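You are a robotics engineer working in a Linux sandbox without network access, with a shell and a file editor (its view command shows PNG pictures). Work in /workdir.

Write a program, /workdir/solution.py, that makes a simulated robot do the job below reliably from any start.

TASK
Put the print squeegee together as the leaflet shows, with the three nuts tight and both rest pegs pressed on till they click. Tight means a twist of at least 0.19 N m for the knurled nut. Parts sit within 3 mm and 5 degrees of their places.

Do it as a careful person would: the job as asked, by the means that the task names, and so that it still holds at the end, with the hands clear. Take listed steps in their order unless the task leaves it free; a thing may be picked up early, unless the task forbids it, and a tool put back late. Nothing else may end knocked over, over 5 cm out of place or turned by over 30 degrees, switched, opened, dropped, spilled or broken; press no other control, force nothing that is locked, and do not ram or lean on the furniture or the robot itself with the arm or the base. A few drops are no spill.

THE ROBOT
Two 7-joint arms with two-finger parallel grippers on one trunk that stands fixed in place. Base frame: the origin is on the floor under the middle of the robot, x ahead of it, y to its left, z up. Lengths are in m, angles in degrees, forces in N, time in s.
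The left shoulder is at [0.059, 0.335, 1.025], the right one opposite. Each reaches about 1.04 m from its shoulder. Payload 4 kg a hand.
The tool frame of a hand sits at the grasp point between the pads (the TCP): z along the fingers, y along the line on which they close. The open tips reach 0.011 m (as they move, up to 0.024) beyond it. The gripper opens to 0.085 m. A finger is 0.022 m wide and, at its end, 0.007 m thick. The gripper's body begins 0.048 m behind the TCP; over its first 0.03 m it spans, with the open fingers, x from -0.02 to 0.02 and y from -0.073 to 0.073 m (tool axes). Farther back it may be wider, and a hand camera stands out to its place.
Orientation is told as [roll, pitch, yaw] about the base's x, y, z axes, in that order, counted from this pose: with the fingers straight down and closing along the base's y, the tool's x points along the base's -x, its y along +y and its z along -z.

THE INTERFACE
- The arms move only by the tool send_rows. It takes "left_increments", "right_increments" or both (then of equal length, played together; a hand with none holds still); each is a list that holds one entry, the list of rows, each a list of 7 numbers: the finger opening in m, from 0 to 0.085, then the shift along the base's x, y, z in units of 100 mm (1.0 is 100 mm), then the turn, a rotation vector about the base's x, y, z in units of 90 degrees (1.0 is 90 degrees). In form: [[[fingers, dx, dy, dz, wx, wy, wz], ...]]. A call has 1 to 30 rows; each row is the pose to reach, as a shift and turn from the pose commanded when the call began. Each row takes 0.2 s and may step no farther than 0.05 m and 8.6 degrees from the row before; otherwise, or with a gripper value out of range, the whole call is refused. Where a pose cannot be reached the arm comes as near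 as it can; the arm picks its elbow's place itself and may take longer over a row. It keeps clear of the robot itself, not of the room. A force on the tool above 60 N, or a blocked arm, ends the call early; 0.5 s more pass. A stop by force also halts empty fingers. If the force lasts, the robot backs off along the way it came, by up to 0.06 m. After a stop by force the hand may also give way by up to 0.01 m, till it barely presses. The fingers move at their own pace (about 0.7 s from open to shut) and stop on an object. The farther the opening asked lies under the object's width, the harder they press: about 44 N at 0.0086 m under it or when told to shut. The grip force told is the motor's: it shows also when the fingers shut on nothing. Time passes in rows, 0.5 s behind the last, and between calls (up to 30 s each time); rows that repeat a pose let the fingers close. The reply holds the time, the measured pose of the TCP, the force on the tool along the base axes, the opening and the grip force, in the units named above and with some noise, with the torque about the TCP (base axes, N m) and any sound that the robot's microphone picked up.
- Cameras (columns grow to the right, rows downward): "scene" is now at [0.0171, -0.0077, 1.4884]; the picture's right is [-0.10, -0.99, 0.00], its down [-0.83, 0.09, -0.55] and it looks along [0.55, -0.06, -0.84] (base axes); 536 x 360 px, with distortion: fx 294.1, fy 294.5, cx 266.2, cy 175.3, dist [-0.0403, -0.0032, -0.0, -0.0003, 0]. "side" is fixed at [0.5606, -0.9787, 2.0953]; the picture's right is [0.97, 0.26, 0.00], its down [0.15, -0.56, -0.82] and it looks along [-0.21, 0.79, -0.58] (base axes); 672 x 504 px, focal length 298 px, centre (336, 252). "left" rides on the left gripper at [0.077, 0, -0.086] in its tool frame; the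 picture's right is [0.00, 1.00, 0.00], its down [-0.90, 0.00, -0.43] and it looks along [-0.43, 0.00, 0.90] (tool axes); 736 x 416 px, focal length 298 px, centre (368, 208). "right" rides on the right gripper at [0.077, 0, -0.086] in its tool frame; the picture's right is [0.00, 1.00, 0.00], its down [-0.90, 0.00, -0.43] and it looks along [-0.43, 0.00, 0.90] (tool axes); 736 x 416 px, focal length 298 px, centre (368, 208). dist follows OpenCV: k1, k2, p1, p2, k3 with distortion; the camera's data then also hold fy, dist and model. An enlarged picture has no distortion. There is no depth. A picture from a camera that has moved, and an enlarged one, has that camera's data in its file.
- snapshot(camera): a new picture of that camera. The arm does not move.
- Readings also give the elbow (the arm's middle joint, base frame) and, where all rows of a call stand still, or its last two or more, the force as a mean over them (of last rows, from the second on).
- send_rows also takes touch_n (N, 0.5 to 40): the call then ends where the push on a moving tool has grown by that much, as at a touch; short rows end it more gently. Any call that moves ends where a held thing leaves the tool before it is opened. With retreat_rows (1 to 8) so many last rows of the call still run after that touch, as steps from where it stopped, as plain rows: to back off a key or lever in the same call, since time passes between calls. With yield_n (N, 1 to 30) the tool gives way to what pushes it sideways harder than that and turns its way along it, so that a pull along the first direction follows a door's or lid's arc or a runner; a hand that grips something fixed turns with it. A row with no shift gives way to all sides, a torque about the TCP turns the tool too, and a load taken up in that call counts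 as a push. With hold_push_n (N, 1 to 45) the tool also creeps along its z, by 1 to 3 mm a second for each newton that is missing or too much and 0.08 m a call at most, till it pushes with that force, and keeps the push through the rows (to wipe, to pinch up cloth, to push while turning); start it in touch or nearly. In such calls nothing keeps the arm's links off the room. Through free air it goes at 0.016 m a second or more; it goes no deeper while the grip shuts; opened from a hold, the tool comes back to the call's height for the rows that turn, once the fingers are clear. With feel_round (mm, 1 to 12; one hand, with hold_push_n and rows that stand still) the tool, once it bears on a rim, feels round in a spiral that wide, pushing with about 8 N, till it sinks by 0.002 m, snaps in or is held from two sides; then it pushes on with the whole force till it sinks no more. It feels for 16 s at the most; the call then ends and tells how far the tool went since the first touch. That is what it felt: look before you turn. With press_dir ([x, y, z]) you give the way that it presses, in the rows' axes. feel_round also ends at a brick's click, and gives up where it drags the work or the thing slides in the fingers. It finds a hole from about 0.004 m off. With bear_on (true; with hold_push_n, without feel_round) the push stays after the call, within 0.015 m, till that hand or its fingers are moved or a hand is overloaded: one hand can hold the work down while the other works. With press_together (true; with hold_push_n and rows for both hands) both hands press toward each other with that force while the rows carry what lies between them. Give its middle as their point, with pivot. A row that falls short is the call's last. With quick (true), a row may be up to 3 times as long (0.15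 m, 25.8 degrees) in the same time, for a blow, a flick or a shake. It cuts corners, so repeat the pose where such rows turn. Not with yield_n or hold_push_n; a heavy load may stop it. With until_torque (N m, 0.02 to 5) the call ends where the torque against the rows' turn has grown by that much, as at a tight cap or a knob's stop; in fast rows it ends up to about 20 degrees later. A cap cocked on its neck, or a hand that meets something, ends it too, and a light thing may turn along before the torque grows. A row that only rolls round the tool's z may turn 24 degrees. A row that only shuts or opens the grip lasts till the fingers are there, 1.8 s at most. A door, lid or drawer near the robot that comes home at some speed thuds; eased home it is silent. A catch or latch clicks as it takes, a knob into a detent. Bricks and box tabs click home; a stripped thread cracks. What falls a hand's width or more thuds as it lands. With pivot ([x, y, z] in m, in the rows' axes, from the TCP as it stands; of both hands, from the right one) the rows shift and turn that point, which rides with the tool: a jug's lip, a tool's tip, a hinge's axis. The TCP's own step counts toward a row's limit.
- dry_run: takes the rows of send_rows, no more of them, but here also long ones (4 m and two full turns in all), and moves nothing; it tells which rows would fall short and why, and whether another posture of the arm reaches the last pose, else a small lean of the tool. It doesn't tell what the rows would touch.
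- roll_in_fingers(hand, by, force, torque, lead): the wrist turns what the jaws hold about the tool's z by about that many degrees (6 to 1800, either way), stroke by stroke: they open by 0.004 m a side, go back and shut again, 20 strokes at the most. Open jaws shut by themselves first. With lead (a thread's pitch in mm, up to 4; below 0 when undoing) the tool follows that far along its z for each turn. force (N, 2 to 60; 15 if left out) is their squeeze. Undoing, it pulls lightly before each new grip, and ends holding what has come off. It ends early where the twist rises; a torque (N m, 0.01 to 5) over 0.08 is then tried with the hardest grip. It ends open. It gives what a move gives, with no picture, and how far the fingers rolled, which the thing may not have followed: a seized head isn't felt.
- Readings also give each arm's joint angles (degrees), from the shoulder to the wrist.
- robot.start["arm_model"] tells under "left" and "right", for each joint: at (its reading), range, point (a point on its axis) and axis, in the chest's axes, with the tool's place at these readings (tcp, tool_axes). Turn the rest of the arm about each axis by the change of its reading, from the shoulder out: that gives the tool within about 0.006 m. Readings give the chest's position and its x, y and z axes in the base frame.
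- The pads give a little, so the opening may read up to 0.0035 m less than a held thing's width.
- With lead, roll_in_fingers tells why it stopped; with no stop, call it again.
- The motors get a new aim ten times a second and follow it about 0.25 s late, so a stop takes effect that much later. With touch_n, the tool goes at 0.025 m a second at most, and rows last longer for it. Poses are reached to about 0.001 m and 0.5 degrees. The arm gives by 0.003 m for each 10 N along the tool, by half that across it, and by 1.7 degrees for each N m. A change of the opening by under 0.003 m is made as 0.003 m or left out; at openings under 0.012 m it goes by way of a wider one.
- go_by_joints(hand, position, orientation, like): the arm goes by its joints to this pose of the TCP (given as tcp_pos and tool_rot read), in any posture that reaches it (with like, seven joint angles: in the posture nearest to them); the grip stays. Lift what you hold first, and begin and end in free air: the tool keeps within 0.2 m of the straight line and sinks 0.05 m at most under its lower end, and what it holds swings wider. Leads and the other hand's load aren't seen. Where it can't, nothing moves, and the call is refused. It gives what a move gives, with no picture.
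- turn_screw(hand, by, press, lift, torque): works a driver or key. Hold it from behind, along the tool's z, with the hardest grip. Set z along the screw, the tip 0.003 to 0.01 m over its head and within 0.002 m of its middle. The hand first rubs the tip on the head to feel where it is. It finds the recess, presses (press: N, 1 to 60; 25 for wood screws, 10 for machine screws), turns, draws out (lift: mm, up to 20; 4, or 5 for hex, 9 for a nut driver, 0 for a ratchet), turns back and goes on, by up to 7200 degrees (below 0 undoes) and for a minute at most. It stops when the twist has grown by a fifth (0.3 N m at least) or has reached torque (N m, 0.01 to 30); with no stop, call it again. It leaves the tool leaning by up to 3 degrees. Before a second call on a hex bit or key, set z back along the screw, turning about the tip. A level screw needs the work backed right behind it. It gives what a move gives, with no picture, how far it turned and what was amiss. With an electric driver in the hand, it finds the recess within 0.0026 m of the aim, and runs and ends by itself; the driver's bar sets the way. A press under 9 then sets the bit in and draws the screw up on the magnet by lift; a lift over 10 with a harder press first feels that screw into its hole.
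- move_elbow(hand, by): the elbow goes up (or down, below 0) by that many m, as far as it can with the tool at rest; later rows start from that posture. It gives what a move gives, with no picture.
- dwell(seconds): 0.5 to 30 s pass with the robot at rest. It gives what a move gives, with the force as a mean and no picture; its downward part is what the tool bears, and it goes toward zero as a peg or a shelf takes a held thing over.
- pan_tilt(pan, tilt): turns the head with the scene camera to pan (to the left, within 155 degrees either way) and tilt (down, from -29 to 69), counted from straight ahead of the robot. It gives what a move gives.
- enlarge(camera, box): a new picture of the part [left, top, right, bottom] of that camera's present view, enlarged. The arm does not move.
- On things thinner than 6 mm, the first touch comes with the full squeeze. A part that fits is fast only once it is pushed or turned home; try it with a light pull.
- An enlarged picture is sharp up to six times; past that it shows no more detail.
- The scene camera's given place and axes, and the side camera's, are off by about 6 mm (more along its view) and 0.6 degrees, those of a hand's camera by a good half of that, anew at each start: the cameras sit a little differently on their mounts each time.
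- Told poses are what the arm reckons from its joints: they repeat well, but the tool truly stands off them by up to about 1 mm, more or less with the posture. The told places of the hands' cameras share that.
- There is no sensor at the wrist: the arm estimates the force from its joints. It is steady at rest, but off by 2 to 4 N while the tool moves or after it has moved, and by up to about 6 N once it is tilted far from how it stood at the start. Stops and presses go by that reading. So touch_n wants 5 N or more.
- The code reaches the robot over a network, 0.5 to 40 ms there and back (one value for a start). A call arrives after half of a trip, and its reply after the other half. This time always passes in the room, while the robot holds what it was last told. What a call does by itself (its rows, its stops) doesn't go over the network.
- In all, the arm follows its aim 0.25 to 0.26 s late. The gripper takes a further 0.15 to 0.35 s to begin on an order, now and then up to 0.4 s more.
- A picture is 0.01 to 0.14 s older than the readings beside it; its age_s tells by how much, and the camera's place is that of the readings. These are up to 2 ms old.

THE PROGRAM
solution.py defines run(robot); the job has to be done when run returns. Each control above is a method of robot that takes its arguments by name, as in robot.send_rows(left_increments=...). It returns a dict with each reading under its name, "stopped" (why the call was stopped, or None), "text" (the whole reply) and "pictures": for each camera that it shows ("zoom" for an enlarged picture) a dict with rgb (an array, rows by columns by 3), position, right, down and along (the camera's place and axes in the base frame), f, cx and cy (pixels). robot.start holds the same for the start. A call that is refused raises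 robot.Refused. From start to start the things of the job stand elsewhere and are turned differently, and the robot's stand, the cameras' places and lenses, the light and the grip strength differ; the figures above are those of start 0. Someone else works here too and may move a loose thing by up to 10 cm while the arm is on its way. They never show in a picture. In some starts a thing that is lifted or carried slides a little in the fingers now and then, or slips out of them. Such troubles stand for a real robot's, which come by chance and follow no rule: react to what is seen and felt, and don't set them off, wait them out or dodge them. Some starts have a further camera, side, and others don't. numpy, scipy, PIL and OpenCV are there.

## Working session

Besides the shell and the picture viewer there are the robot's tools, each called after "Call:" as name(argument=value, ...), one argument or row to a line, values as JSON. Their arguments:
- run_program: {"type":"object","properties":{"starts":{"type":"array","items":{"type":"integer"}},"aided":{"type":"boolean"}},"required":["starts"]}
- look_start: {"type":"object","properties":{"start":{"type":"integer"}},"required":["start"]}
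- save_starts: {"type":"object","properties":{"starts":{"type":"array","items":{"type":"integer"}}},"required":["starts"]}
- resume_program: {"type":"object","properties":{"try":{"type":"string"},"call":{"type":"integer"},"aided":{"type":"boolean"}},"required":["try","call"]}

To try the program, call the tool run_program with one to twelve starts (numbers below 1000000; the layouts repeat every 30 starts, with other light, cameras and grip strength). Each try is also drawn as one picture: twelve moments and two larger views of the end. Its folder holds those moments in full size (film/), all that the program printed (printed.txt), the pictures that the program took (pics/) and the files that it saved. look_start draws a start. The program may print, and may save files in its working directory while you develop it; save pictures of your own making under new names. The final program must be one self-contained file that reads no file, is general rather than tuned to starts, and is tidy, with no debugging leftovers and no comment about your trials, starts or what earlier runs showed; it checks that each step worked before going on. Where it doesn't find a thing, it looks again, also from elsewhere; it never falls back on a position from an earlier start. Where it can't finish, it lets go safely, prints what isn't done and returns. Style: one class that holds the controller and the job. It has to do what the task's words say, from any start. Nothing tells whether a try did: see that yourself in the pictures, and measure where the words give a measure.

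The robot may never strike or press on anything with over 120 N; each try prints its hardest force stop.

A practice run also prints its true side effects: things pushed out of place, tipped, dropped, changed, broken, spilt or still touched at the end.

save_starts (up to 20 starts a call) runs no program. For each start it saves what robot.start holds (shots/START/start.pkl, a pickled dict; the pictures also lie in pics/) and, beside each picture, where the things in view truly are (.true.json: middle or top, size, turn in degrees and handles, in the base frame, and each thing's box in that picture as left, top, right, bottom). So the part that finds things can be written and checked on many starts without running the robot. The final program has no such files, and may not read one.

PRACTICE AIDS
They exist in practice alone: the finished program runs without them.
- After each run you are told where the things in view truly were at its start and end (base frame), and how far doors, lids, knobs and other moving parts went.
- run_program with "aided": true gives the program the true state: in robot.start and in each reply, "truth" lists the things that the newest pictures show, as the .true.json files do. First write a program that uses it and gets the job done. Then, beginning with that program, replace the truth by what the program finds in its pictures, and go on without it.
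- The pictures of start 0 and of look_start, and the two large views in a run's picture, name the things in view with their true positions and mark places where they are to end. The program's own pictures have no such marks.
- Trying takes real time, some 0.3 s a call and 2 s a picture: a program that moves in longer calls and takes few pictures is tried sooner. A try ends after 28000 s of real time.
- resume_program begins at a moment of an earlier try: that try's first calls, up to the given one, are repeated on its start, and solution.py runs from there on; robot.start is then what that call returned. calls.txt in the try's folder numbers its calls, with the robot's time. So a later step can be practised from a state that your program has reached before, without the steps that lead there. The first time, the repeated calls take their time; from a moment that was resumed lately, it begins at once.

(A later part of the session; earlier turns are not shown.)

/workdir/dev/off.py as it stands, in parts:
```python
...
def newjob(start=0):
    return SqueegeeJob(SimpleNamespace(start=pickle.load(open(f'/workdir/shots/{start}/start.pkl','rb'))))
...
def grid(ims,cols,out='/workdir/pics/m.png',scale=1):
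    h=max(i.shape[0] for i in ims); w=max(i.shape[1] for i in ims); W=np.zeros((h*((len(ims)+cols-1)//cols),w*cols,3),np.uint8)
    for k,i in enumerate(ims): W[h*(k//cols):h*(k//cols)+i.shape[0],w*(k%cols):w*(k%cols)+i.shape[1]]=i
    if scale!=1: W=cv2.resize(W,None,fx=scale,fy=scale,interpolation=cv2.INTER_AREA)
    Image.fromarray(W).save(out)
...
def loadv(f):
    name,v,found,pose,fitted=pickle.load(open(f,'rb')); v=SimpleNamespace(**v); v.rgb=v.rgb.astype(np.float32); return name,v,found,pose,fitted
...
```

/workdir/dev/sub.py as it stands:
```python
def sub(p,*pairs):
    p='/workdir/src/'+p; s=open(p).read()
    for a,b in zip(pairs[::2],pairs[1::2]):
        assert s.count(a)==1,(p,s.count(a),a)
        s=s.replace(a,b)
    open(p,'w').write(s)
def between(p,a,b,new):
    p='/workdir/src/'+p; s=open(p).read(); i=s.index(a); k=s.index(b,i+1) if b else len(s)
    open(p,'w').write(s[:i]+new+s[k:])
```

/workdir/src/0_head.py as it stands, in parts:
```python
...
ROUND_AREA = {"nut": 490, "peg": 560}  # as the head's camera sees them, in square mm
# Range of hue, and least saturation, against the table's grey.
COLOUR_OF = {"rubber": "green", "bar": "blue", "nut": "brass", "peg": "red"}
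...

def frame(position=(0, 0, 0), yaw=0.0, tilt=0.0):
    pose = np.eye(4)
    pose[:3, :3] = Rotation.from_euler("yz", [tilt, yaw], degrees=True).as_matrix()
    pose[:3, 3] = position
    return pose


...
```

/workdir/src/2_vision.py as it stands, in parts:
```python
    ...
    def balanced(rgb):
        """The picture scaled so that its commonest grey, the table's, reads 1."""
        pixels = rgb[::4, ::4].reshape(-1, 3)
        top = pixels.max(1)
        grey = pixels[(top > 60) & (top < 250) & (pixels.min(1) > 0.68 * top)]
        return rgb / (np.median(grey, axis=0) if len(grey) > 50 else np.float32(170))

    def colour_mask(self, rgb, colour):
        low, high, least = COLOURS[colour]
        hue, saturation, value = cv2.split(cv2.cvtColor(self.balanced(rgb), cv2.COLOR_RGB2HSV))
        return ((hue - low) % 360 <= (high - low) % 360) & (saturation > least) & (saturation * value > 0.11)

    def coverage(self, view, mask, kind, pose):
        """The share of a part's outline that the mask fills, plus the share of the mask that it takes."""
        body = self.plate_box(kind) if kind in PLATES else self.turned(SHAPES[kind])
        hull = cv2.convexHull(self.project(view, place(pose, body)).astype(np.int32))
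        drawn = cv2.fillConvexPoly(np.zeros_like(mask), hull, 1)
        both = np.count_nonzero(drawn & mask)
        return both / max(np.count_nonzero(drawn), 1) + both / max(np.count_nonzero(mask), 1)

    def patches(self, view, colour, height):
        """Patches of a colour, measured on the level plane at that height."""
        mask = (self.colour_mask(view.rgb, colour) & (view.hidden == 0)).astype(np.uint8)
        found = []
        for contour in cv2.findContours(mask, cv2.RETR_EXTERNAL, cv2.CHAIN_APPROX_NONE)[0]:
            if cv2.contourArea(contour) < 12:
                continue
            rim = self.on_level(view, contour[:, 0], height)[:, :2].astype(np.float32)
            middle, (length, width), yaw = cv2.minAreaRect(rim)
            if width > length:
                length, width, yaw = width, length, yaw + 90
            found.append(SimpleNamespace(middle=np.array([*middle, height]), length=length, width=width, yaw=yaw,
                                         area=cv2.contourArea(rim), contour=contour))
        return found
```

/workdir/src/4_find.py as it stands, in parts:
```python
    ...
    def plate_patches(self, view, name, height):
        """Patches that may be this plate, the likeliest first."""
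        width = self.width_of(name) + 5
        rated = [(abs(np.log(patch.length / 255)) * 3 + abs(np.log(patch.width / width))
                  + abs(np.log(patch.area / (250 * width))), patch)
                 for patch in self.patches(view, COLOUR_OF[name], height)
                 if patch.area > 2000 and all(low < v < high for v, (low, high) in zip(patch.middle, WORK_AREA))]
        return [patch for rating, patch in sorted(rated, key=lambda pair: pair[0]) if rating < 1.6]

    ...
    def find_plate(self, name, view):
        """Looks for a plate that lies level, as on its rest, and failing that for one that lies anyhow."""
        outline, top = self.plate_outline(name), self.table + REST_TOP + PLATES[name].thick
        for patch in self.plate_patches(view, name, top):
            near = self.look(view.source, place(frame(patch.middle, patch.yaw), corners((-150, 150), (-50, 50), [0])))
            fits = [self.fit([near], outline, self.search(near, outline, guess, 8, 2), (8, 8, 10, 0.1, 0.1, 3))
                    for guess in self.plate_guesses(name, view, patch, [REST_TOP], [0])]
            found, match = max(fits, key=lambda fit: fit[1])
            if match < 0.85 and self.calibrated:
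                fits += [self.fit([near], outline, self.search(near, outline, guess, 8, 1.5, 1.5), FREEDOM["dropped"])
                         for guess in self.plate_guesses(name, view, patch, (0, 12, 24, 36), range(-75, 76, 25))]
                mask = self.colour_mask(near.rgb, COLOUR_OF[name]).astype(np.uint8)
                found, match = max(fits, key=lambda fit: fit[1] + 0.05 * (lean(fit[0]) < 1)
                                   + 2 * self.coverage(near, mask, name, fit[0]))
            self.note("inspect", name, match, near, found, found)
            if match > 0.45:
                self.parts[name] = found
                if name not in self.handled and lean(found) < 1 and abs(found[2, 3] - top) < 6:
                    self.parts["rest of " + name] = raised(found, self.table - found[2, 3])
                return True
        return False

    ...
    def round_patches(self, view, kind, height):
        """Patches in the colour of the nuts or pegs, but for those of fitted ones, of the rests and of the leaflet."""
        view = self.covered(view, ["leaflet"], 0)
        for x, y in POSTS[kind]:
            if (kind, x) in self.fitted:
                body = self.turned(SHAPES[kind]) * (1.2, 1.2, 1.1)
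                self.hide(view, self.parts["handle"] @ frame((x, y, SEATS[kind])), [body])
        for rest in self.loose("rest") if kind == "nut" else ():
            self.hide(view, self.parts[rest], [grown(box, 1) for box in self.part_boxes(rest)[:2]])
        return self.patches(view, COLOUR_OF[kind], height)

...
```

```bash
cd /workdir && cat src/7_fit.py src/8_job.py; cat dev/tail.py dev/full.py dev/mk.sh
```

```text
    # ---------------------------------------------------------------- the nuts and pegs

    def upright_pose(self, hand, point, roll):
        """The hand's pose, straight down with its TCP over a point, at about this roll of the wrist."""
        poses = [stance(point, yaw) for yaw in range(-180, 180, 15)]
        return min(poses, key=lambda pose: abs(self.arm_shape(hand, pose)[2] - roll))

    def post_effort(self, hand, x, y):
        return self.effort(hand, self.upright_pose(hand, place(self.parts["handle"], (x, y, 55)), 0))

    def bring_over(self, hand, x, y, top, roll):
        """Brings the held nut or peg just above a stud or pin. Returns the TCP's height over the part's foot."""
        held = self.held[hand]
        yaw = heading(self.upright_pose(hand, place(self.parts["handle"], (x, y, 55)), roll))

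        def over(gap):
            tool = stance(place(self.parts["handle"], (x, y, top + gap)), yaw)
            return tool @ frame(-held.pose[:3, 3])

        focus = corners((x - 9, x + 9), (y - 9, y + 9), (TUBE_TOP, top))
        self.inspect(hand, "handle", over(0), focus=focus)
        view = self.look_past(hand, place(self.parts["handle"], focus))
        outline = lambda eye: self.post_outline(x, y, TUBE_TOP, top, eye, 0.35)
        found, match = self.fit([view], outline, self.parts["handle"], (1, 1, 0, 0, 0, 0), (1.2, 0.8, 0.5))
        self.note("inspect", "handle", match, view, found, self.parts["handle"])
        if match > 0.6:
            self.parts["handle"] = found
        self.travel(hand, over(10))
        self.measure_hold(hand)
        self.require(lean(stance((0, 0, 0), 0) @ held.pose) < 5 and norm(held.pose[:2, 3]) < 4,
                     f"the {held.name} sits askew in the fingers")
        self.settle(hand, over(5))
        self.note("aim", difference(self.pose(hand), over(5)), "hold", held.pose[:3, 3], np.array(self.arm_shape(hand, self.pose(hand))), self.now[hand + "_joint angles"])
        return held.pose[2, 3]

    def arm_gap(self, poses):
        """The least distance between the middles of the two arms, with the hands at these poses."""
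        left, right = (np.vstack([np.linspace(start, end, 8) for start, end in itertools.pairwise(
            (*self.arm_joints(hand, poses[hand]), place(poses[hand], (0, 0, -200))))]) for hand in HANDS)
        return norm(left[:, None] - right, axis=2).min()

    def plan_hold(self, worker, holder, x):
        """Cost and pose of the hand that bears on the handle, clear of the arm that turns the nut on this stud."""
        handle, body = self.parts["handle"], self.hand_points(0)
        swept = self.as_obstacles(handle @ frame((x, 0, SEATS["nut"])), self.part_boxes("turning hand"))
        turning, options = stance(place(handle, (x, 0, 55)), 0), []
        spots = [spot for spot in (-112, -80, 10, 80, 112) if abs(spot - x) > 90]
        for spot, aside, tilt, spin in itertools.product(spots, (-60, -30, 0, 30, 60), (24, 32, 40, 46), range(0, 360, 30)):
            pose = frame(yaw=heading(handle) + aside, tilt=tilt * np.sign(spot - x)) @ stance((0, 0, 0), spin)
            tips = place(pose, corners((-FINGER_WIDTH / 2, FINGER_WIDTH / 2), (-7, 7), [self.tip_reach(0)]))
            pose[:3, 3] = place(handle, (spot, 36, TUBE_TOP)) - tips[tips[:, 2] < tips[:, 2].min() + 0.1].mean(0)
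            if self.effort(holder, pose) < np.inf:
                gap = self.arm_gap({worker: turning, holder: pose})
                room = min(self.clearance(place(pose, body), swept), gap - 160, 55)
                options.append((self.effort(holder, pose) - room + tilt / 5 + (spin % 90 > 0) * 2, room, pose))
        for cost, room, pose in sorted(options, key=lambda option: option[0]):
            if room > 20 and self.room_at(raised(pose, 6), 0) > 4:
                return cost, pose
        return np.inf, None

    def plan_nut(self, x):
        """The hand that turns the nut on this stud, and the one that holds the handle meanwhile."""
        def cost(hands):
            fetches = ("nut", x) in self.fitted or any(self.upright_grip(hands[0], name) is not None for name in self.loose("nut"))
            return self.post_effort(hands[0], x, 0) + self.plan_hold(*hands, x)[0] + 15 * (not fetches)

        least, hands = min((cost(hands), hands) for hands in (HANDS, HANDS[::-1]))
        self.require(least < np.inf, "the hands have no room at the stud")
        return hands

    def height_on_post(self, hand, kind, x, y, near):
        """How far above its seat the nut or peg on this post sits."""
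        focus = corners((x - 16, x + 16), (y - 16, y + 16), (SEATS[kind], SEATS[kind] + 28))
        self.jaws[hand] = WIDE_OPEN
        self.inspect(hand, "handle", near, focus=focus)
        handle, outline = self.parts["handle"], self.outline_of(kind)
        view = self.look(hand, place(handle, focus))
        seats = [handle @ frame((x, y, SEATS[kind] + height)) for height in (0, 3, 6, 9)]
        found, match = max((self.fit([view], outline, seat, (0.3, 0.3, 3, 0, 0, 0)) for seat in seats),
                           key=lambda fit: fit[1])
        self.note("inspect", kind, match, view, found, seats[0])
        if match < 0.6:
            self.fitted.remove((kind, x))
            raise RuntimeError(f"the {kind} did not stay on")
        return found[2, 3] - seats[0][2, 3]

    def hold_handle(self, worker, holder, x):
        _, pose = self.plan_hold(worker, holder, x)
        self.require(pose is not None, "no hand can hold the handle")
        self.parts["turning hand"] = self.parts["handle"] @ frame((x, 0, SEATS["nut"]))
        gap = self.touch_down(holder, pose)
        self.note("hold at", gap, self.arm_gap({h: self.pose(h) for h in HANDS}), np.array(self.arm_shape(holder, self.pose(holder))))
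        self.require(abs(gap) < 4.5, "the fingers did not find the handle's top")
        self.send(holder, [((0, 0, 0), (0, 0, 0))] * 5, hold_push_n=12, press_dir=[0, 0, -1], bear_on=True)

    def roll(self, hand, by, **options):
        """Turns the nut between the fingers. Tells whether its twist rose to the torque asked for."""
        reply = self.ask("roll_in_fingers", hand=hand, by=by, lead=PITCH, **options)
        self.note("roll", by, options, R(reply, hand), self.now[hand + "_joint angles"], TR(self, hand))
        self.jaws[hand] = self.opening(hand)
        return "twist" in (reply["stopped"] or ""), reply.get("fingers rolled", 0)

    def start_nut(self, hand, x):
        """Sets a nut on the stud and gives it the first turn."""
        name = self.take_upright(hand, "nut")
        for _ in range(3):
            on_stud = self.bring_over(hand, x, 0, STUD_TOP, 100) + self.parts["handle"][2, 3] + STUD_TOP
            gap = self.lower_to(hand, on_stud - 8, 6, 1) - 8
            self.note("on stud", gap, self.now[hand + "_ft_force"])
            self.check_hold(hand)
            if abs(gap) < 3:
                self.held[hand] = None
                del self.parts[name]
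                self.fitted.add(("nut", x))
                self.roll(hand, 360)
                self.lift(hand, 30)
                self.unwind(hand)
                return
            self.lift(hand, 20)
        raise RuntimeError("the nut does not find the stud")

    def fit_nut(self, x):
        worker, holder = self.plan_nut(x)
        if ("nut", x) not in self.fitted:
            self.start_nut(worker, x)
        self.use(worker)

        def round_nut(height):
            top = place(self.parts["handle"], (x, 0, SEATS["nut"] + height + SHAPES["nut"][-1][1]))
            return self.grip("nut", top, heading(self.upright_pose(worker, top, 100)), 0, STANDING_GRIP["nut"] - 1)

        height = self.height_on_post(worker, "nut", x, 0, round_nut(5))
        tool = round_nut(max(height, 0))
        self.jaws[worker] = self.width_of("nut") + ROUND_SPARE
        self.travel(worker, raised(tool, 20))
        self.settle(worker, raised(tool, 20))
        self.require(self.lower_to(worker, tool[2, 3], pace=3) < 2, "the fingers met something over the nut")
        self.hold_handle(worker, holder, x)
        left, tight = 360 * (height / PITCH + 2.5), False
        while left > 30 and not tight:
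            tight, rolled = self.roll(worker, int(min(left, 1080)), torque=TIGHT_TORQUE)
            left -= max(rolled, 120)
        if tight:
            self.roll(worker, 25, torque=1.3 * TIGHT_TORQUE)
        self.lift(holder, 30)
        self.lift(worker, 30)
        self.park(holder)
        del self.parts["turning hand"]
        self.unwind(worker)
        self.require(self.height_on_post(worker, "nut", x, 0, tool) < 2, "the nut is not down on the bar")
        self.require(tight, "the nut does not come tight")

    def push_peg(self, hand, x):
        """Slides a peg over the pin and pushes it down."""
        name = self.take_upright(hand, "peg")
        for _ in range(3):
            seated = self.bring_over(hand, x, PIN_Y, PIN_TOP, 0) + self.parts["handle"][2, 3] + SEATS["peg"]
            gap = self.lower_to(hand, seated - 4, 7, 1) - 4
            self.note("on pin", gap)
            self.check_hold(hand)
            if -2.5 < gap < 7:
                reply = self.lift(hand, -gap - 6, 1, touch_n=24)
                self.note("pushed", self.pose(hand)[2, 3] - seated, self.now[hand + "_ft_force"], reply.get("heard"))
                self.lift(hand, 4)
                self.release(hand)
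                del self.parts[name]
                self.fitted.add(("peg", x))
                return
            self.lift(hand, 20)
        raise RuntimeError("the peg does not find the pin")

    def fit_peg(self, x):
        hand = min(HANDS, key=lambda hand: self.post_effort(hand, x, PIN_Y))
        if ("peg", x) not in self.fitted:
            self.push_peg(hand, x)
        self.use(hand)
        top = (x, PIN_Y, SEATS["peg"] + SHAPES["peg"][-1][1])
        near = self.upright_pose(hand, place(self.parts["handle"], top), 0)
        self.height_on_post(hand, "peg", x, PIN_Y, near)
        gap = self.press_on(hand, place(self.parts["handle"], top), heading(near), [22, 38])
        self.require(abs(gap) < 2, "the peg is not home")

    # ---------------------------------------------------------------- the job

    def reach_needed(self, handle):
        """How far from the nearer shoulder the farthest stud or pin of a handle at this pose is."""
        posts = place(handle, [(x, y, 0) for kind in POSTS for x, y in POSTS[kind]])[:, :2]
        return np.min([norm(posts - self.shoulder[hand][:2], axis=1) for hand in HANDS], axis=0).max()

    def has_headroom(self, handle):
        if "leaflet" not in self.parts:
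            return True
        sweep = np.vstack([self.ring((x, 0, z), 102, 24)[:, :3] for x in STUDS for z in (125, 220)])
        return self.clearance(place(handle, sweep), self.as_obstacles(self.parts["leaflet"], self.part_boxes("leaflet"))) > 5

    def places_for_handle(self, reach):
        """Poses for the handle, free but for nuts and pegs, that need no more than this reach; the nearest first."""
        handle, body = self.parts["handle"], self.skin(FOOTPRINT, 10)
        obstacles = self.obstacles(["handle"] + self.loose(*SHAPES))
        moves = corners(np.arange(-240, 121, 10), np.arange(-200, 201, 10), (0, -10, 10, -20, 20))
        for x, y, yaw in moves[np.argsort(norm(moves * (1, 1, 2), axis=1))]:
            pose = frame((x, y, 0)) @ handle @ frame(yaw=yaw)
            if self.reach_needed(pose) < reach and self.on_map(self.bare, place(pose, body)).min() > 5:
                if self.clearance(place(pose, body), obstacles) > 8 and self.has_headroom(pose):
                    yield pose

    def plan_handle(self):
        """A better place for the handle, and the hand and the grip that take it there."""
        width, depth = self.width_of("handle"), 6 if self.fitted else 13
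        for reach in (EASY_REACH - 9, EASY_REACH - 2):
            places = list(itertools.islice(self.places_for_handle(reach), 40))
            for target in sorted(places, key=lambda pose: len(self.in_the_way(pose))):
                options, gone = [], ["handle"] + self.in_the_way(target)
                for hand, x, yaw, tilt in itertools.product(HANDS, (-22, 22), (0, 180), (0, -12, 12, 24)):
                    grip = self.grip("handle", (x, TUBE_Y[1] - width / 2, TUBE_TOP), yaw, tilt, depth)
                    tools = (self.parts["handle"] @ grip, target @ grip)
                    cost = sum(self.effort(hand, tool) for tool in tools) + abs(tilt)
                    if cost < np.inf and min(self.room_at(tool, width + 12, gone) for tool in tools) > 2:
                        options.append((cost, target, hand, grip))
                if options:
                    return min(options, key=lambda option: option[0])[1:]
        raise RuntimeError("there is no better place for the handle")

    def draw_handle_near(self):
        """Moves the handle if it lies where the hands can't work on all of it."""
        if self.reach_needed(self.parts["handle"]) < EASY_REACH and self.has_headroom(self.parts["handle"]):
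            return
        target, hand, grip = self.plan_handle()
        self.note("draw handle", hand, p6(self.parts["handle"]), p6(target))
        self.parts["place for handle"] = target
        for name in self.in_the_way(target):
            self.shift(name)
        self.use(hand)
        self.jaws[hand] = WIDE_OPEN
        self.inspect(hand, "handle", self.parts["handle"] @ grip)
        self.pick(hand, "handle", self.parts["handle"] @ grip, 12)
        self.set_down(hand, target)
        self.inspect(hand, "handle", target @ grip)
        del self.parts["place for handle"]

    def let_go(self):
        """Lifts both hands off the work, and puts back whatever they hold."""
        for hand in HANDS:
            if self.table is not None and self.pose(hand)[2, 3] < self.table + 90:
                self.lift(hand, 30)
                self.unwind(hand)
        for hand in HANDS:
            if self.grips_still(hand):
                self.attempt(partial(self.set_down, hand, self.parts[self.held[hand].name]))
            if self.grips_still(hand):
                self.lower_to(hand, self.table, 6, 4)
                self.release(hand)
        for hand in sorted(HANDS, key=lambda hand: self.pose(hand)[2, 2], reverse=True):
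            self.park(hand)
            self.parts.pop("turning hand", None)

    def attempt(self, action):
        try:
            action()
        except (RuntimeError, self.robot.Refused) as trouble:
            print("Setback:", trouble)
            self.note("SETBACK", str(trouble), [f.name for f in traceback.extract_tb(trouble.__traceback__)][1:-1])
            return False
        return True

    def work_at(self, step, action):
        """Does one step of the leaflet; after a setback, looks round afresh and tries again."""
        def again():
            self.let_go()
            self.survey()

        for tries in range(12):
            if tries and not self.attempt(again):
                continue
            if self.attempt(action):
                self.done.add(step)
                return True
        return False

    def fit_part(self, step):
        self.draw_handle_near()
        for name in self.in_the_way(self.parts["handle"]) if step == "rubber" else ():
            self.shift(name)
        if step in PLATES:
            self.fit_plate(step)
        else:
            {"nut": self.fit_nut, "peg": self.fit_peg}[step[0]](step[1])

    def run(self):
        steps = [*PLATES, *((kind, x) for kind in POSTS for x, _ in POSTS[kind])]
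        if any(self.attempt(self.prepare) for _ in range(4)):
            for step in steps:
                self.note("STEP", step if step in PLATES else list(step))
                if not self.work_at(step, partial(self.fit_part, step)):
                    break
        any(self.attempt(self.let_go) for _ in range(3))
        missing = [step if step in PLATES else f"{step[0]} at {step[1]:+.0f} mm" for step in steps if step not in self.done]
        print("Not done: " + ", ".join(missing) if missing else "The squeegee is put together.")


def run(robot):
    SqueegeeJob(robot).run()

# ---------------- development only
import pickle, time, traceback
np.set_printoptions(precision=2, suppress=True, linewidth=200)
OUT=open('out.txt','w')
def P(*a): print(*a,file=OUT); OUT.flush()
def p6(T): return np.r_[T[:3,3],Rotation.from_matrix(T[:3,:3]).as_euler('xyz',degrees=True)]
def seed(job, truth):
    k={'nut':0,'peg':0}; job.table=740.0
    for t in truth:
        g=frame(np.array(t['centre'])*1000,t['yaw']); n=t['name']
        if n=='squeegee handle': job.parts['handle']=g@frame((0,-21,-17))
        if n=='squeegee rubber': job.parts['rubber']=g@frame((0,11,4.5)); job.parts['rest of rubber']=g@frame((0,11,-16.5))
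        if n=='clamp bar': job.parts['bar']=g@frame((0,0,3.5)); job.parts['rest of bar']=g@frame((0,0,-15.5))
        if n=='knurled nut': job.parts['nut %d'%k['nut']]=g@frame((0,0,-7)); k['nut']+=1
        if n=='rest peg': job.parts['peg %d'%k['peg']]=g@frame(tilt=90)@frame((0,0,-12)); k['peg']+=1
        if n=='leaflet': job.parts['leaflet']=g@frame((0,-96.5,-133))@nudge([0,0,0,-20,0,0])
    job.bare=np.full((218,233),70.,np.float32); job.clutter=np.zeros((218,233),np.uint8); xs,ys=np.meshgrid(np.arange(180,1050,4),np.arange(-480,450,4),indexing='ij'); job.bare=np.clip((xs-320-abs(ys))*0.707,0,70)
def aided_start(robot):
    job=SqueegeeJob(robot)
    for h in HANDS: job.park(h)
    job.ask('pan_tilt',pan=-3,tilt=50); seed(job, job.ask('snapshot',camera='scene')['truth'])
    return job
def save(job,name='state.pkl'):
    pickle.dump({k:v for k,v in job.__dict__.items() if k not in('robot',) and not callable(v)},open(name,'wb'))
SHOTS=[]
def _note(self,*a):
    o=[]
    if a[0]=='STEP': save(self,'step%d.pkl'%len(self.done))
    if a[0] in('inspect','hold'):
        tag,name,match,view,found,pose=a
        im=view.rgb.copy(); im[view.hidden>0]=im[view.hidden>0]*0.75+(30,0,30); im=np.clip(im,0,255).astype(np.uint8)
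        s=self.outline_of(name)(place(inverse(found),view.camera[:3,3]))
        for p in self.project(view,place(found,s[:,:3])): cv2.circle(im,tuple(int(v) for v in np.clip(p,-9999,9999)*16),14,(255,0,255),-1,cv2.LINE_AA,4)
        f='v%02d_%s_%s.jpg'%(len(SHOTS),tag,name.replace(' ','')); SHOTS.append(f); cv2.imwrite(f,im[...,::-1],[1,92])
        pickle.dump((name,dict(view.__dict__,rgb=view.rgb.astype(np.float16)),found,pose,list(self.fitted)),open(f[:-3]+'pkl','wb'))
        P('%6.1f'%self.now['t'],f,'match %.2f'%match,'change',p6(inverse(pose)@found),'at',p6(found)); return
    P('%6.1f'%self.now['t'],*[np.round(np.hstack(x),2) if isinstance(x,tuple) else round(x,2) if isinstance(x,float) else x for x in a])
SqueegeeJob.note=_note
def resumed(robot,path,start):
    st=pickle.load(open(path,'rb')); job=SqueegeeJob.__new__(SqueegeeJob); job.__dict__.update(st); job.robot=robot; job.now.update(robot.start); return job
def R(r,h='right'):
    return 't %.1f stopped=%s pos %s F %s T %s w %.1f | %s'%(r['t'],r['stopped'],np.array(r[h+'_tcp_pos'])*1000,r[h+'_ft_force'],r[h+'_torque'],1000*r[h+'_gripper_width'],' / '.join(l for l in r['text'].split('\n') if not l.startswith(('left','right','t:','chest','head','stopped'))))

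EXTRA=()
def TR(job,h): return '' if 'truth' not in job.now else [(t['name'][:10],t['centre'],t['yaw']) for t in job.ask('snapshot',camera=h).get('truth',[]) if t['name'] in('knurled nut','squeegee handle','rest peg') and t['centre'][2]>0.755]
def carry_on(robot,path,n=9):
    job=resumed(robot,path,0); job.__dict__.setdefault('unreached',[]); job.let_go(); job.survey()
    for step in [s for s in [*PLATES, *((kind, x) for kind in POSTS for x, _ in POSTS[kind])] if s not in job.done][:n]:
        job.note("STEP", step if step in PLATES else list(step))
        if not job.work_at(step, partial(job.fit_part, step)): break
    job.let_go(); print(job.done)
import warnings; warnings.filterwarnings('ignore',message='Gimbal')
JL=open('joints.txt','w'); _ask=SqueegeeJob.ask
def ask(self,control,**a):
    r=_ask(self,control,**a)
    for h in HANDS:
        if h+'_increments' in a or a.get('hand')==h:
            T=self.pose(h); print('%.1f'%r['t'],h[0],*np.round(r[h+'_joint angles']).astype(int),'|',*p6(T@FINGERS_DOWN).round().astype(int),'|',*np.round(self.arm_shape(h,T)).astype(int),'|',*np.round(1000*np.array(r[h+'_elbow'])-self.arm_joints(h,T)[1]).astype(int),'|',len(a.get(h+'_increments',[[]])[0]),(r.get('stopped') or '')[:40],'SHORT' if 'short' in r['text'] else '',file=JL); JL.flush()
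    return r
SqueegeeJob.ask=ask

#!/bin/bash
# mk.sh [experiment files]: builds solution.py
cd /workdir; if [ $# -gt 0 ]; then cat src/[0-9]*.py dev/tail.py "$@" > solution.py; else cat src/[0-9]*.py > solution.py; fi; python3 -m py_compile solution.py
```

```bash
cd /workdir && cp -r src src_ctx4 && ls; cat dev/ev.sh; cat dev/sub.py; cat dev/off.py; dev/ev.sh 033 2>&1 | cut -c1-200 | head -70
```

```text
__pycache__
dev
pics
runs
shots
solution.py
src
src_ctx3
src_ctx4
start0
#!/bin/bash
# ev.sh NNN [n]: events
for d in $(ls -d /workdir/runs/$1_start* | sort -V); do echo "== $(basename $d)"; grep "SETBACK\|DROP\|DRAG\|UNFLIP\|ANYHOW\|Error" $d/out.txt | sed "s/  */ /g; s/SETBACK//; s/'//g; s/fit_part, //; s/the [a-z]* arm was stopped on its way: stopped in row//; s/; the commanded pose is now the measured one//" | grep -v chaos | cut -c1-125 | awk '{k=$2 $3 $4 $5 $6 $7 $8; if(k!=p)print; p=k}' | head -${2:-14}; done
def sub(p,*pairs):
    p='/workdir/src/'+p; s=open(p).read()
    for a,b in zip(pairs[::2],pairs[1::2]):
        assert s.count(a)==1,(p,s.count(a),a)
        s=s.replace(a,b)
    open(p,'w').write(s)
def between(p,a,b,new):
    p='/workdir/src/'+p; s=open(p).read(); i=s.index(a); k=s.index(b,i+1) if b else len(s)
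    open(p,'w').write(s[:i]+new+s[k:])
"""offline helpers"""
import sys, glob, pickle, json, numpy as np, cv2
from PIL import Image
from types import SimpleNamespace
np.set_printoptions(precision=2, suppress=True, linewidth=180)
src=''.join(open(f).read() for f in sorted(glob.glob('/workdir/src/[0-9]*.py')))
exec(compile(src,'solution','exec'))
def newjob(start=0):
    return SqueegeeJob(SimpleNamespace(start=pickle.load(open(f'/workdir/shots/{start}/start.pkl','rb'))))
def overlay(job,view,outline,pose,im=None,k=1):
    if im is None:
        im=view.rgb.copy(); im[view.hidden>0]=im[view.hidden>0]*0.6+(40,0,40); im=cv2.resize(np.clip(im,0,255).astype(np.uint8),None,fx=k,fy=k,interpolation=cv2.INTER_CUBIC)
    s=outline(place(inverse(pose),view.camera[:3,3]))
    for p in job.project(view,place(pose,s[:,:3])):
        cv2.circle(im,tuple(int(v) for v in np.clip((p+.5)*k-.5,-9999,9999)*16),12,(255,0,255),-1,cv2.LINE_AA,4)
    return im
def grid(ims,cols,out='/workdir/pics/m.png',scale=1):
    h=max(i.shape[0] for i in ims); w=max(i.shape[1] for i in ims); W=np.zeros((h*((len(ims)+cols-1)//cols),w*cols,3),np.uint8)
    for k,i in enumerate(ims): W[h*(k//cols):h*(k//cols)+i.shape[0],w*(k%cols):w*(k%cols)+i.shape[1]]=i
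    if scale!=1: W=cv2.resize(W,None,fx=scale,fy=scale,interpolation=cv2.INTER_AREA)
    Image.fromarray(W).save(out)
def p6(T): return np.r_[T[:3,3],Rotation.from_matrix(T[:3,:3]).as_euler('xyz',degrees=True)]
_t=open('/workdir/dev/tail.py').read(); exec(_t[_t.index('def seed'):_t.index('def aided_start')])
def truth_of(s):
    th={}
    for c in ('scene','side','left','right'):
        try: L=json.load(open(f'/workdir/shots/{s}/pics/000_{c}.true.json'))['things']
        except FileNotFoundError: continue
        for t in L: th[(t['name'],tuple(t['centre']))]=t
    return list(th.values())
def seeded(s):
    j=newjob(s); seed(j,truth_of(s)); return j
def loadv(f):
    name,v,found,pose,fitted=pickle.load(open(f,'rb')); v=SimpleNamespace(**v); v.rgb=v.rgb.astype(np.float32); return name,v,found,pose,fitted
def state(path):
    job=SqueegeeJob.__new__(SqueegeeJob); job.__dict__.update(pickle.load(open(path,'rb'))); return job
SqueegeeJob.note=lambda self,*a: None
def mapimg(j,extra=()):
    k=3; im=np.zeros(j.bare.shape+(3,),np.uint8); im[...]=np.clip(j.bare*4+(j.bare>0)*50,0,255)[...,None]; im[j.clutter>0]=(120,0,0)
    im=cv2.resize(im,None,fx=k,fy=k,interpolation=cv2.INTER_NEAREST)
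    px=lambda p:((np.asarray(p)[:,:2]-np.array(WORK_AREA)[:,0])/MAP_CELL*k)[:,::-1].astype(np.int32)
    for n,p in j.parts.items():
        for b in j.part_boxes(n): cv2.polylines(im,[cv2.convexHull(px(place(p,b)))],True,(0,200,0) if 'rest' not in n else (255,160,0),1)
    for p in extra: cv2.polylines(im,[cv2.convexHull(px(place(p,FOOTPRINT)))],True,(255,0,255),1)
    for h in HANDS: cv2.polylines(im,[px(j.ring(j.shoulder[h],698,200))],True,(0,120,255),1)
    return im[::-1,::-1].copy()
== 033_start32
 705.8 ANYHOW 2.65 0.0
1068.1  the peg 2 is not where it was seen [fit_peg, push_peg, take_upright, shift, inspect_round]
== 033_start35
 153.1  the rubber slipped out of the fingers [fit_plate, lay_plate, pick, check_hold]
 309.6  the nut 2 slipped out of the fingers [fit_nut, start_nut, take_upright, pick, check_hold]
== 033_start38
 249.1  the nut 2 slipped out of the fingers [fit_nut, start_nut, take_upright, pick, check_hold]
 506.2 ANYHOW 2.78 0.0
1084.6 UNFLIP [27.6, 34.7, 84.0, 104.8, 143.9, -74.5, -3.6] [409.3 499.8 969.9 -0.1 0.1 69.8]
== 033_start46
 196.8  the bar slipped out of the fingers [fit_plate, lay_plate, check_hold]
 248.0  the fingers met something over the handle [draw_handle_near, pick]
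1061.1 UNFLIP [12.8, 20.3, 52.1, 103.9, 162.4, -64.8, -24.6] [ 409.6 -500. 970.3 -0.3 0.4 -70. ]
1118.3 UNFLIP [19.5, 23.4, 62.9, 104.5, 157.1, -66.0, -19.0] [ 410.3 -500.2 969.6 0.2 0. -70.1]
1151.3  the left arm does not get to its aim [fit_peg, push_peg, bring_over, travel]
1216.3  the peg 1 is not where it was seen [fit_peg, push_peg, take_upright, shift, inspect_round]
== 033_start47
 217.3 ANYHOW 2.41 0.0
 483.1 ANYHOW 2.4 0.0
== 033_start49
 301.5  the bar sticks on the studs [fit_part]
1230.6   11 (right hand): the held thing left the tool [fit_peg, push_peg, take_upright, shift, set_down, travel, <genexpr>, 
1333.8 UNFLIP [17.7, 22.5, 60.1, 104.2, 158.7, -66.0, -20.3] [ 409.5 -500. 970.3 -0.2 0.2 -69.7]
1381.1 UNFLIP [7.7, 18.3, 44.3, 104.3, 165.5, -63.1, -28.3] [410.2 499.4 969.6 -0.2 0.1 70. ]
```

```bash
cd /workdir && for s in 32 38 47; do grep -A1 -B1 ANYHOW runs/033_start$s/out.txt | cut -c1-170; done; ls runs | tail -3; du -sh runs; df -h . | tail -1
```

```text
 705.8    fits 2.65 0.0
 705.8    ANYHOW 2.65 0.0
 705.8 v37_inspect_nut3.jpg match 0.96 change [ 0.77  0.47 -0.03  0.    0.    0.  ] at [ 836.35 -189.35  739.74    0.      0.      0.  ]
 506.2    fits 2.78 0.0
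 506.2    ANYHOW 2.78 0.0
 506.2 v31_inspect_nut3.jpg match 0.94 change [ 0.2  -4.69 -0.09  0.    0.    0.  ] at [ 842.33 -281.39  739.75    0.      0.      0.  ]
 217.3    fits 2.41 0.0
 217.3    ANYHOW 2.41 0.0
 217.3 v17_inspect_nut1.jpg match 0.96 change [ 0.36  0.29 -0.29  0.   -0.   -0.  ] at [ 741.53 -181.17  739.21    0.     -0.     -0.  ]
--
 483.1    fits 2.4 0.0
 483.1    ANYHOW 2.4 0.0
 483.1 v27_inspect_nut2.jpg match 0.95 change [ 1.07 -0.06 -0.27  0.   -0.   -0.  ] at [ 710.89 -228.64  739.24    0.     -0.     -0.  ]
033_start46
033_start47
033_start49
6.1G	runs
/dev/vda        252G  7.5G   74G  10% /
```

```bash
cd /workdir && cat > dev/t40.py <<'E'
from off import *
fs=['033_start32/v37_inspect_nut3','033_start38/v31_inspect_nut3','033_start47/v17_inspect_nut1','033_start47/v27_inspect_nut2']
j=newjob(0); ims=[]
for f in fs:
    name,v,found,pose,fitted=loadv(f'/workdir/runs/{f}.pkl')
    hue,sat,val=cv2.split(cv2.cvtColor(j.balanced(v.rgb),cv2.COLOR_RGB2HSV))
    m=j.colour_mask(v.rgb,'brass'); m2=(hue>48)&(hue<75)&(sat>0.17)&(val>1.25)
    im=np.clip(v.rgb,0,255).astype(np.uint8); b=im.copy(); b[m2]=(0,0,255); b[m]=(255,0,255)
    ims+=[im[:,120:620],b[:,120:620]]
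grid(ims,4,scale=0.6)
E
cd dev && python3 t40.py
```

```text
(no output)
```

View /workdir/pics/m.png

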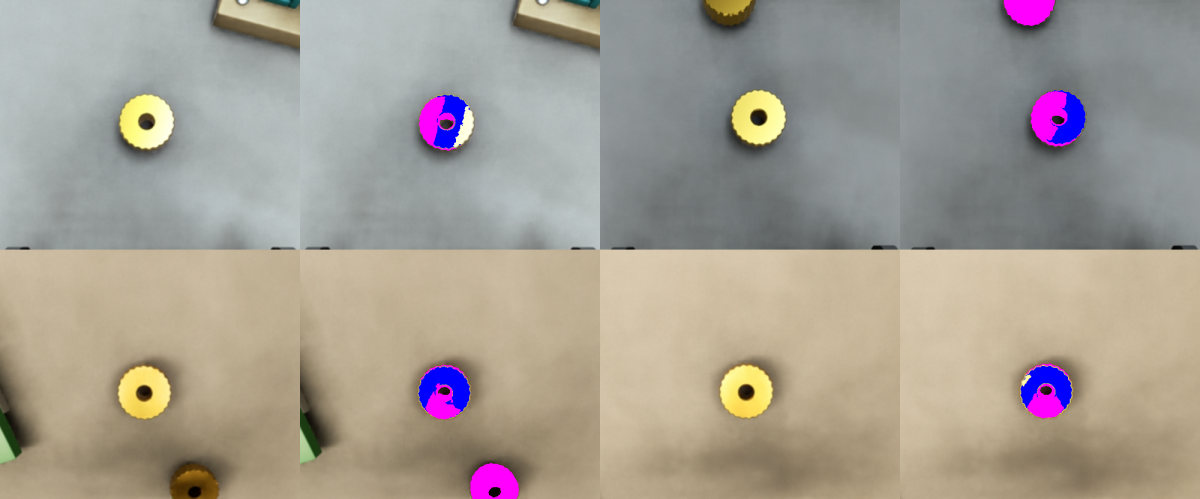

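```bash
cd /workdir && cat > dev/p1.py <<'E'
import sys; sys.path.insert(0,'/workdir/dev')
from sub import *
between('0_head.py','# Range of hue, and least','\n\n\ndef frame','''# Range of hue, least saturation and least brightness, against the table's grey.
COLOURS = {
    "rubber": [(95, 165, 0.14, 0)],
    "bar": [(200, 250, 0.42, 0)],
    "peg": [(335, 16, 0.42, 0)],
    "nut": [(28, 64, 0.48, 0), (50, 75, 0.17, 1.25)],  # brass, and the glare on it
}''')
between('2_vision.py','    def colour_mask','    def coverage','''    def colour_mask(self, rgb, kind):
        hue, saturation, value = cv2.split(cv2.cvtColor(self.balanced(rgb), cv2.COLOR_RGB2HSV))
        matches = [((hue - low) % 360 <= (high - low) % 360) & (saturation > least) & (value > brightness)
                   for low, high, least, brightness in COLOURS[kind]]
        return (np.any(matches, axis=0) & (saturation * value > 0.11)).astype(np.uint8)

''')
sub('2_vision.py','''    def patches(self, view, colour, height):
        """Patches of a colour, measured on the level plane at that height."""
        mask = (self.colour_mask(view.rgb, colour) & (view.hidden == 0)).astype(np.uint8)
''','''    def patches(self, view, kind, height):
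        """Patches in the colour of this kind of part, measured on the level plane at that height."""
        mask = self.colour_mask(view.rgb, kind) * (view.hidden == 0)
''')
sub('4_find.py','self.patches(view, COLOUR_OF[name], height)','self.patches(view, name, height)',
 'self.colour_mask(near.rgb, COLOUR_OF[name]).astype(np.uint8)','self.colour_mask(near.rgb, name)',
 'self.patches(view, COLOUR_OF[kind], height)','self.patches(view, kind, height)')
E
python3 dev/p1.py; grep -n COLOUR_OF src/*.py; for s in 32 46; do grep -B6 -A6 "not where it was seen" runs/033_start$s/out.txt | cut -c1-170; done
```

```text
1051.7 v55_inspect_peg.jpg match 1.00 change [-0.13 -0.16  0.33  0.   -0.    0.  ] at [551.83   7.62 764.49   0.     0.04 -39.1 ]
1057.8    touch 6.2 19.6 [-0.4, 0.2, 0.6] [('heard', 'snap')]
1059.4    touch 6.2 0.0 [-0.4, 0.4, 0.5] [('heard', 'snap')]
1061.5 pressed -0.1 [-1.6, 1.4, 20.7] None
1063.6 pressed -0.3 [-1.8, 1.8, 37.5] None
1064.9 STEP ['peg', 45.0]
1068.1 SETBACK the peg 2 is not where it was seen ['fit_part', 'fit_peg', 'push_peg', 'take_upright', 'shift', 'inspect_round']
1072.9 leaflet 0.675152
1081.0 v56_inspect_handle.jpg match 0.84 change [0. 0. 0. 0. 0. 0.] at [559.7  -47.02 738.96  -0.    -0.03 -39.06]
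1081.0    [0.49, 0.84, 0.84, 0.22, 0.3, 0.28]
1081.0    guess nut [ 692. -427.] 304 30 15 0.68 0.07 1.75
1081.0    guess peg [239.  -9.] 178 27 14 0.49 0.0 2.44
1081.0    guess peg [426.  96.] 440 28 18 0.87 0.0 0.45
1181.8 v68_inspect_handle.jpg match 0.91 change [-0.32 -1.32  0.41 -0.    0.04 -0.19] at [653.32 -69.   740.13   0.     0.01 -40.96]
1191.3 gripped handle 70.4 30.1
1200.0    touch 9.73 11.3 [-0.5, -2.2, 0.0] [('heard', 'snap')]
1201.7    touch 9.73 0.0 [0.2, -2.1, 0.7] [('heard', 'snap')]
1201.7 set down 0.73
1206.5 v69_inspect_handle.jpg match 0.89 change [-0.02  0.01 -0.51 -0.    0.06 -0.06] at [645.   -78.9  740.03  -0.    -0.22 -40.92]
1216.3 SETBACK the peg 1 is not where it was seen ['fit_part', 'fit_peg', 'push_peg', 'take_upright', 'shift', 'inspect_round']
1221.8 leaflet 0.6070029
1228.8 v70_inspect_handle.jpg match 0.88 change [ 0. -0.  0. -0.  0. -0.] at [645.87 -78.14 739.83   0.    -0.02 -40.68]
1228.8    [0.88, 0.88, 0.88, 0.23, 0.28, 0.28]
1228.8    guess nut [ 729. -391.] 326 32 16 0.66 0.07 1.39
1228.8    guess peg [258.   9.] 621 45 22 0.62 0.0 1.45
1228.8    guess peg [532.  53.] 378 27 17 0.84 0.0 0.58
```

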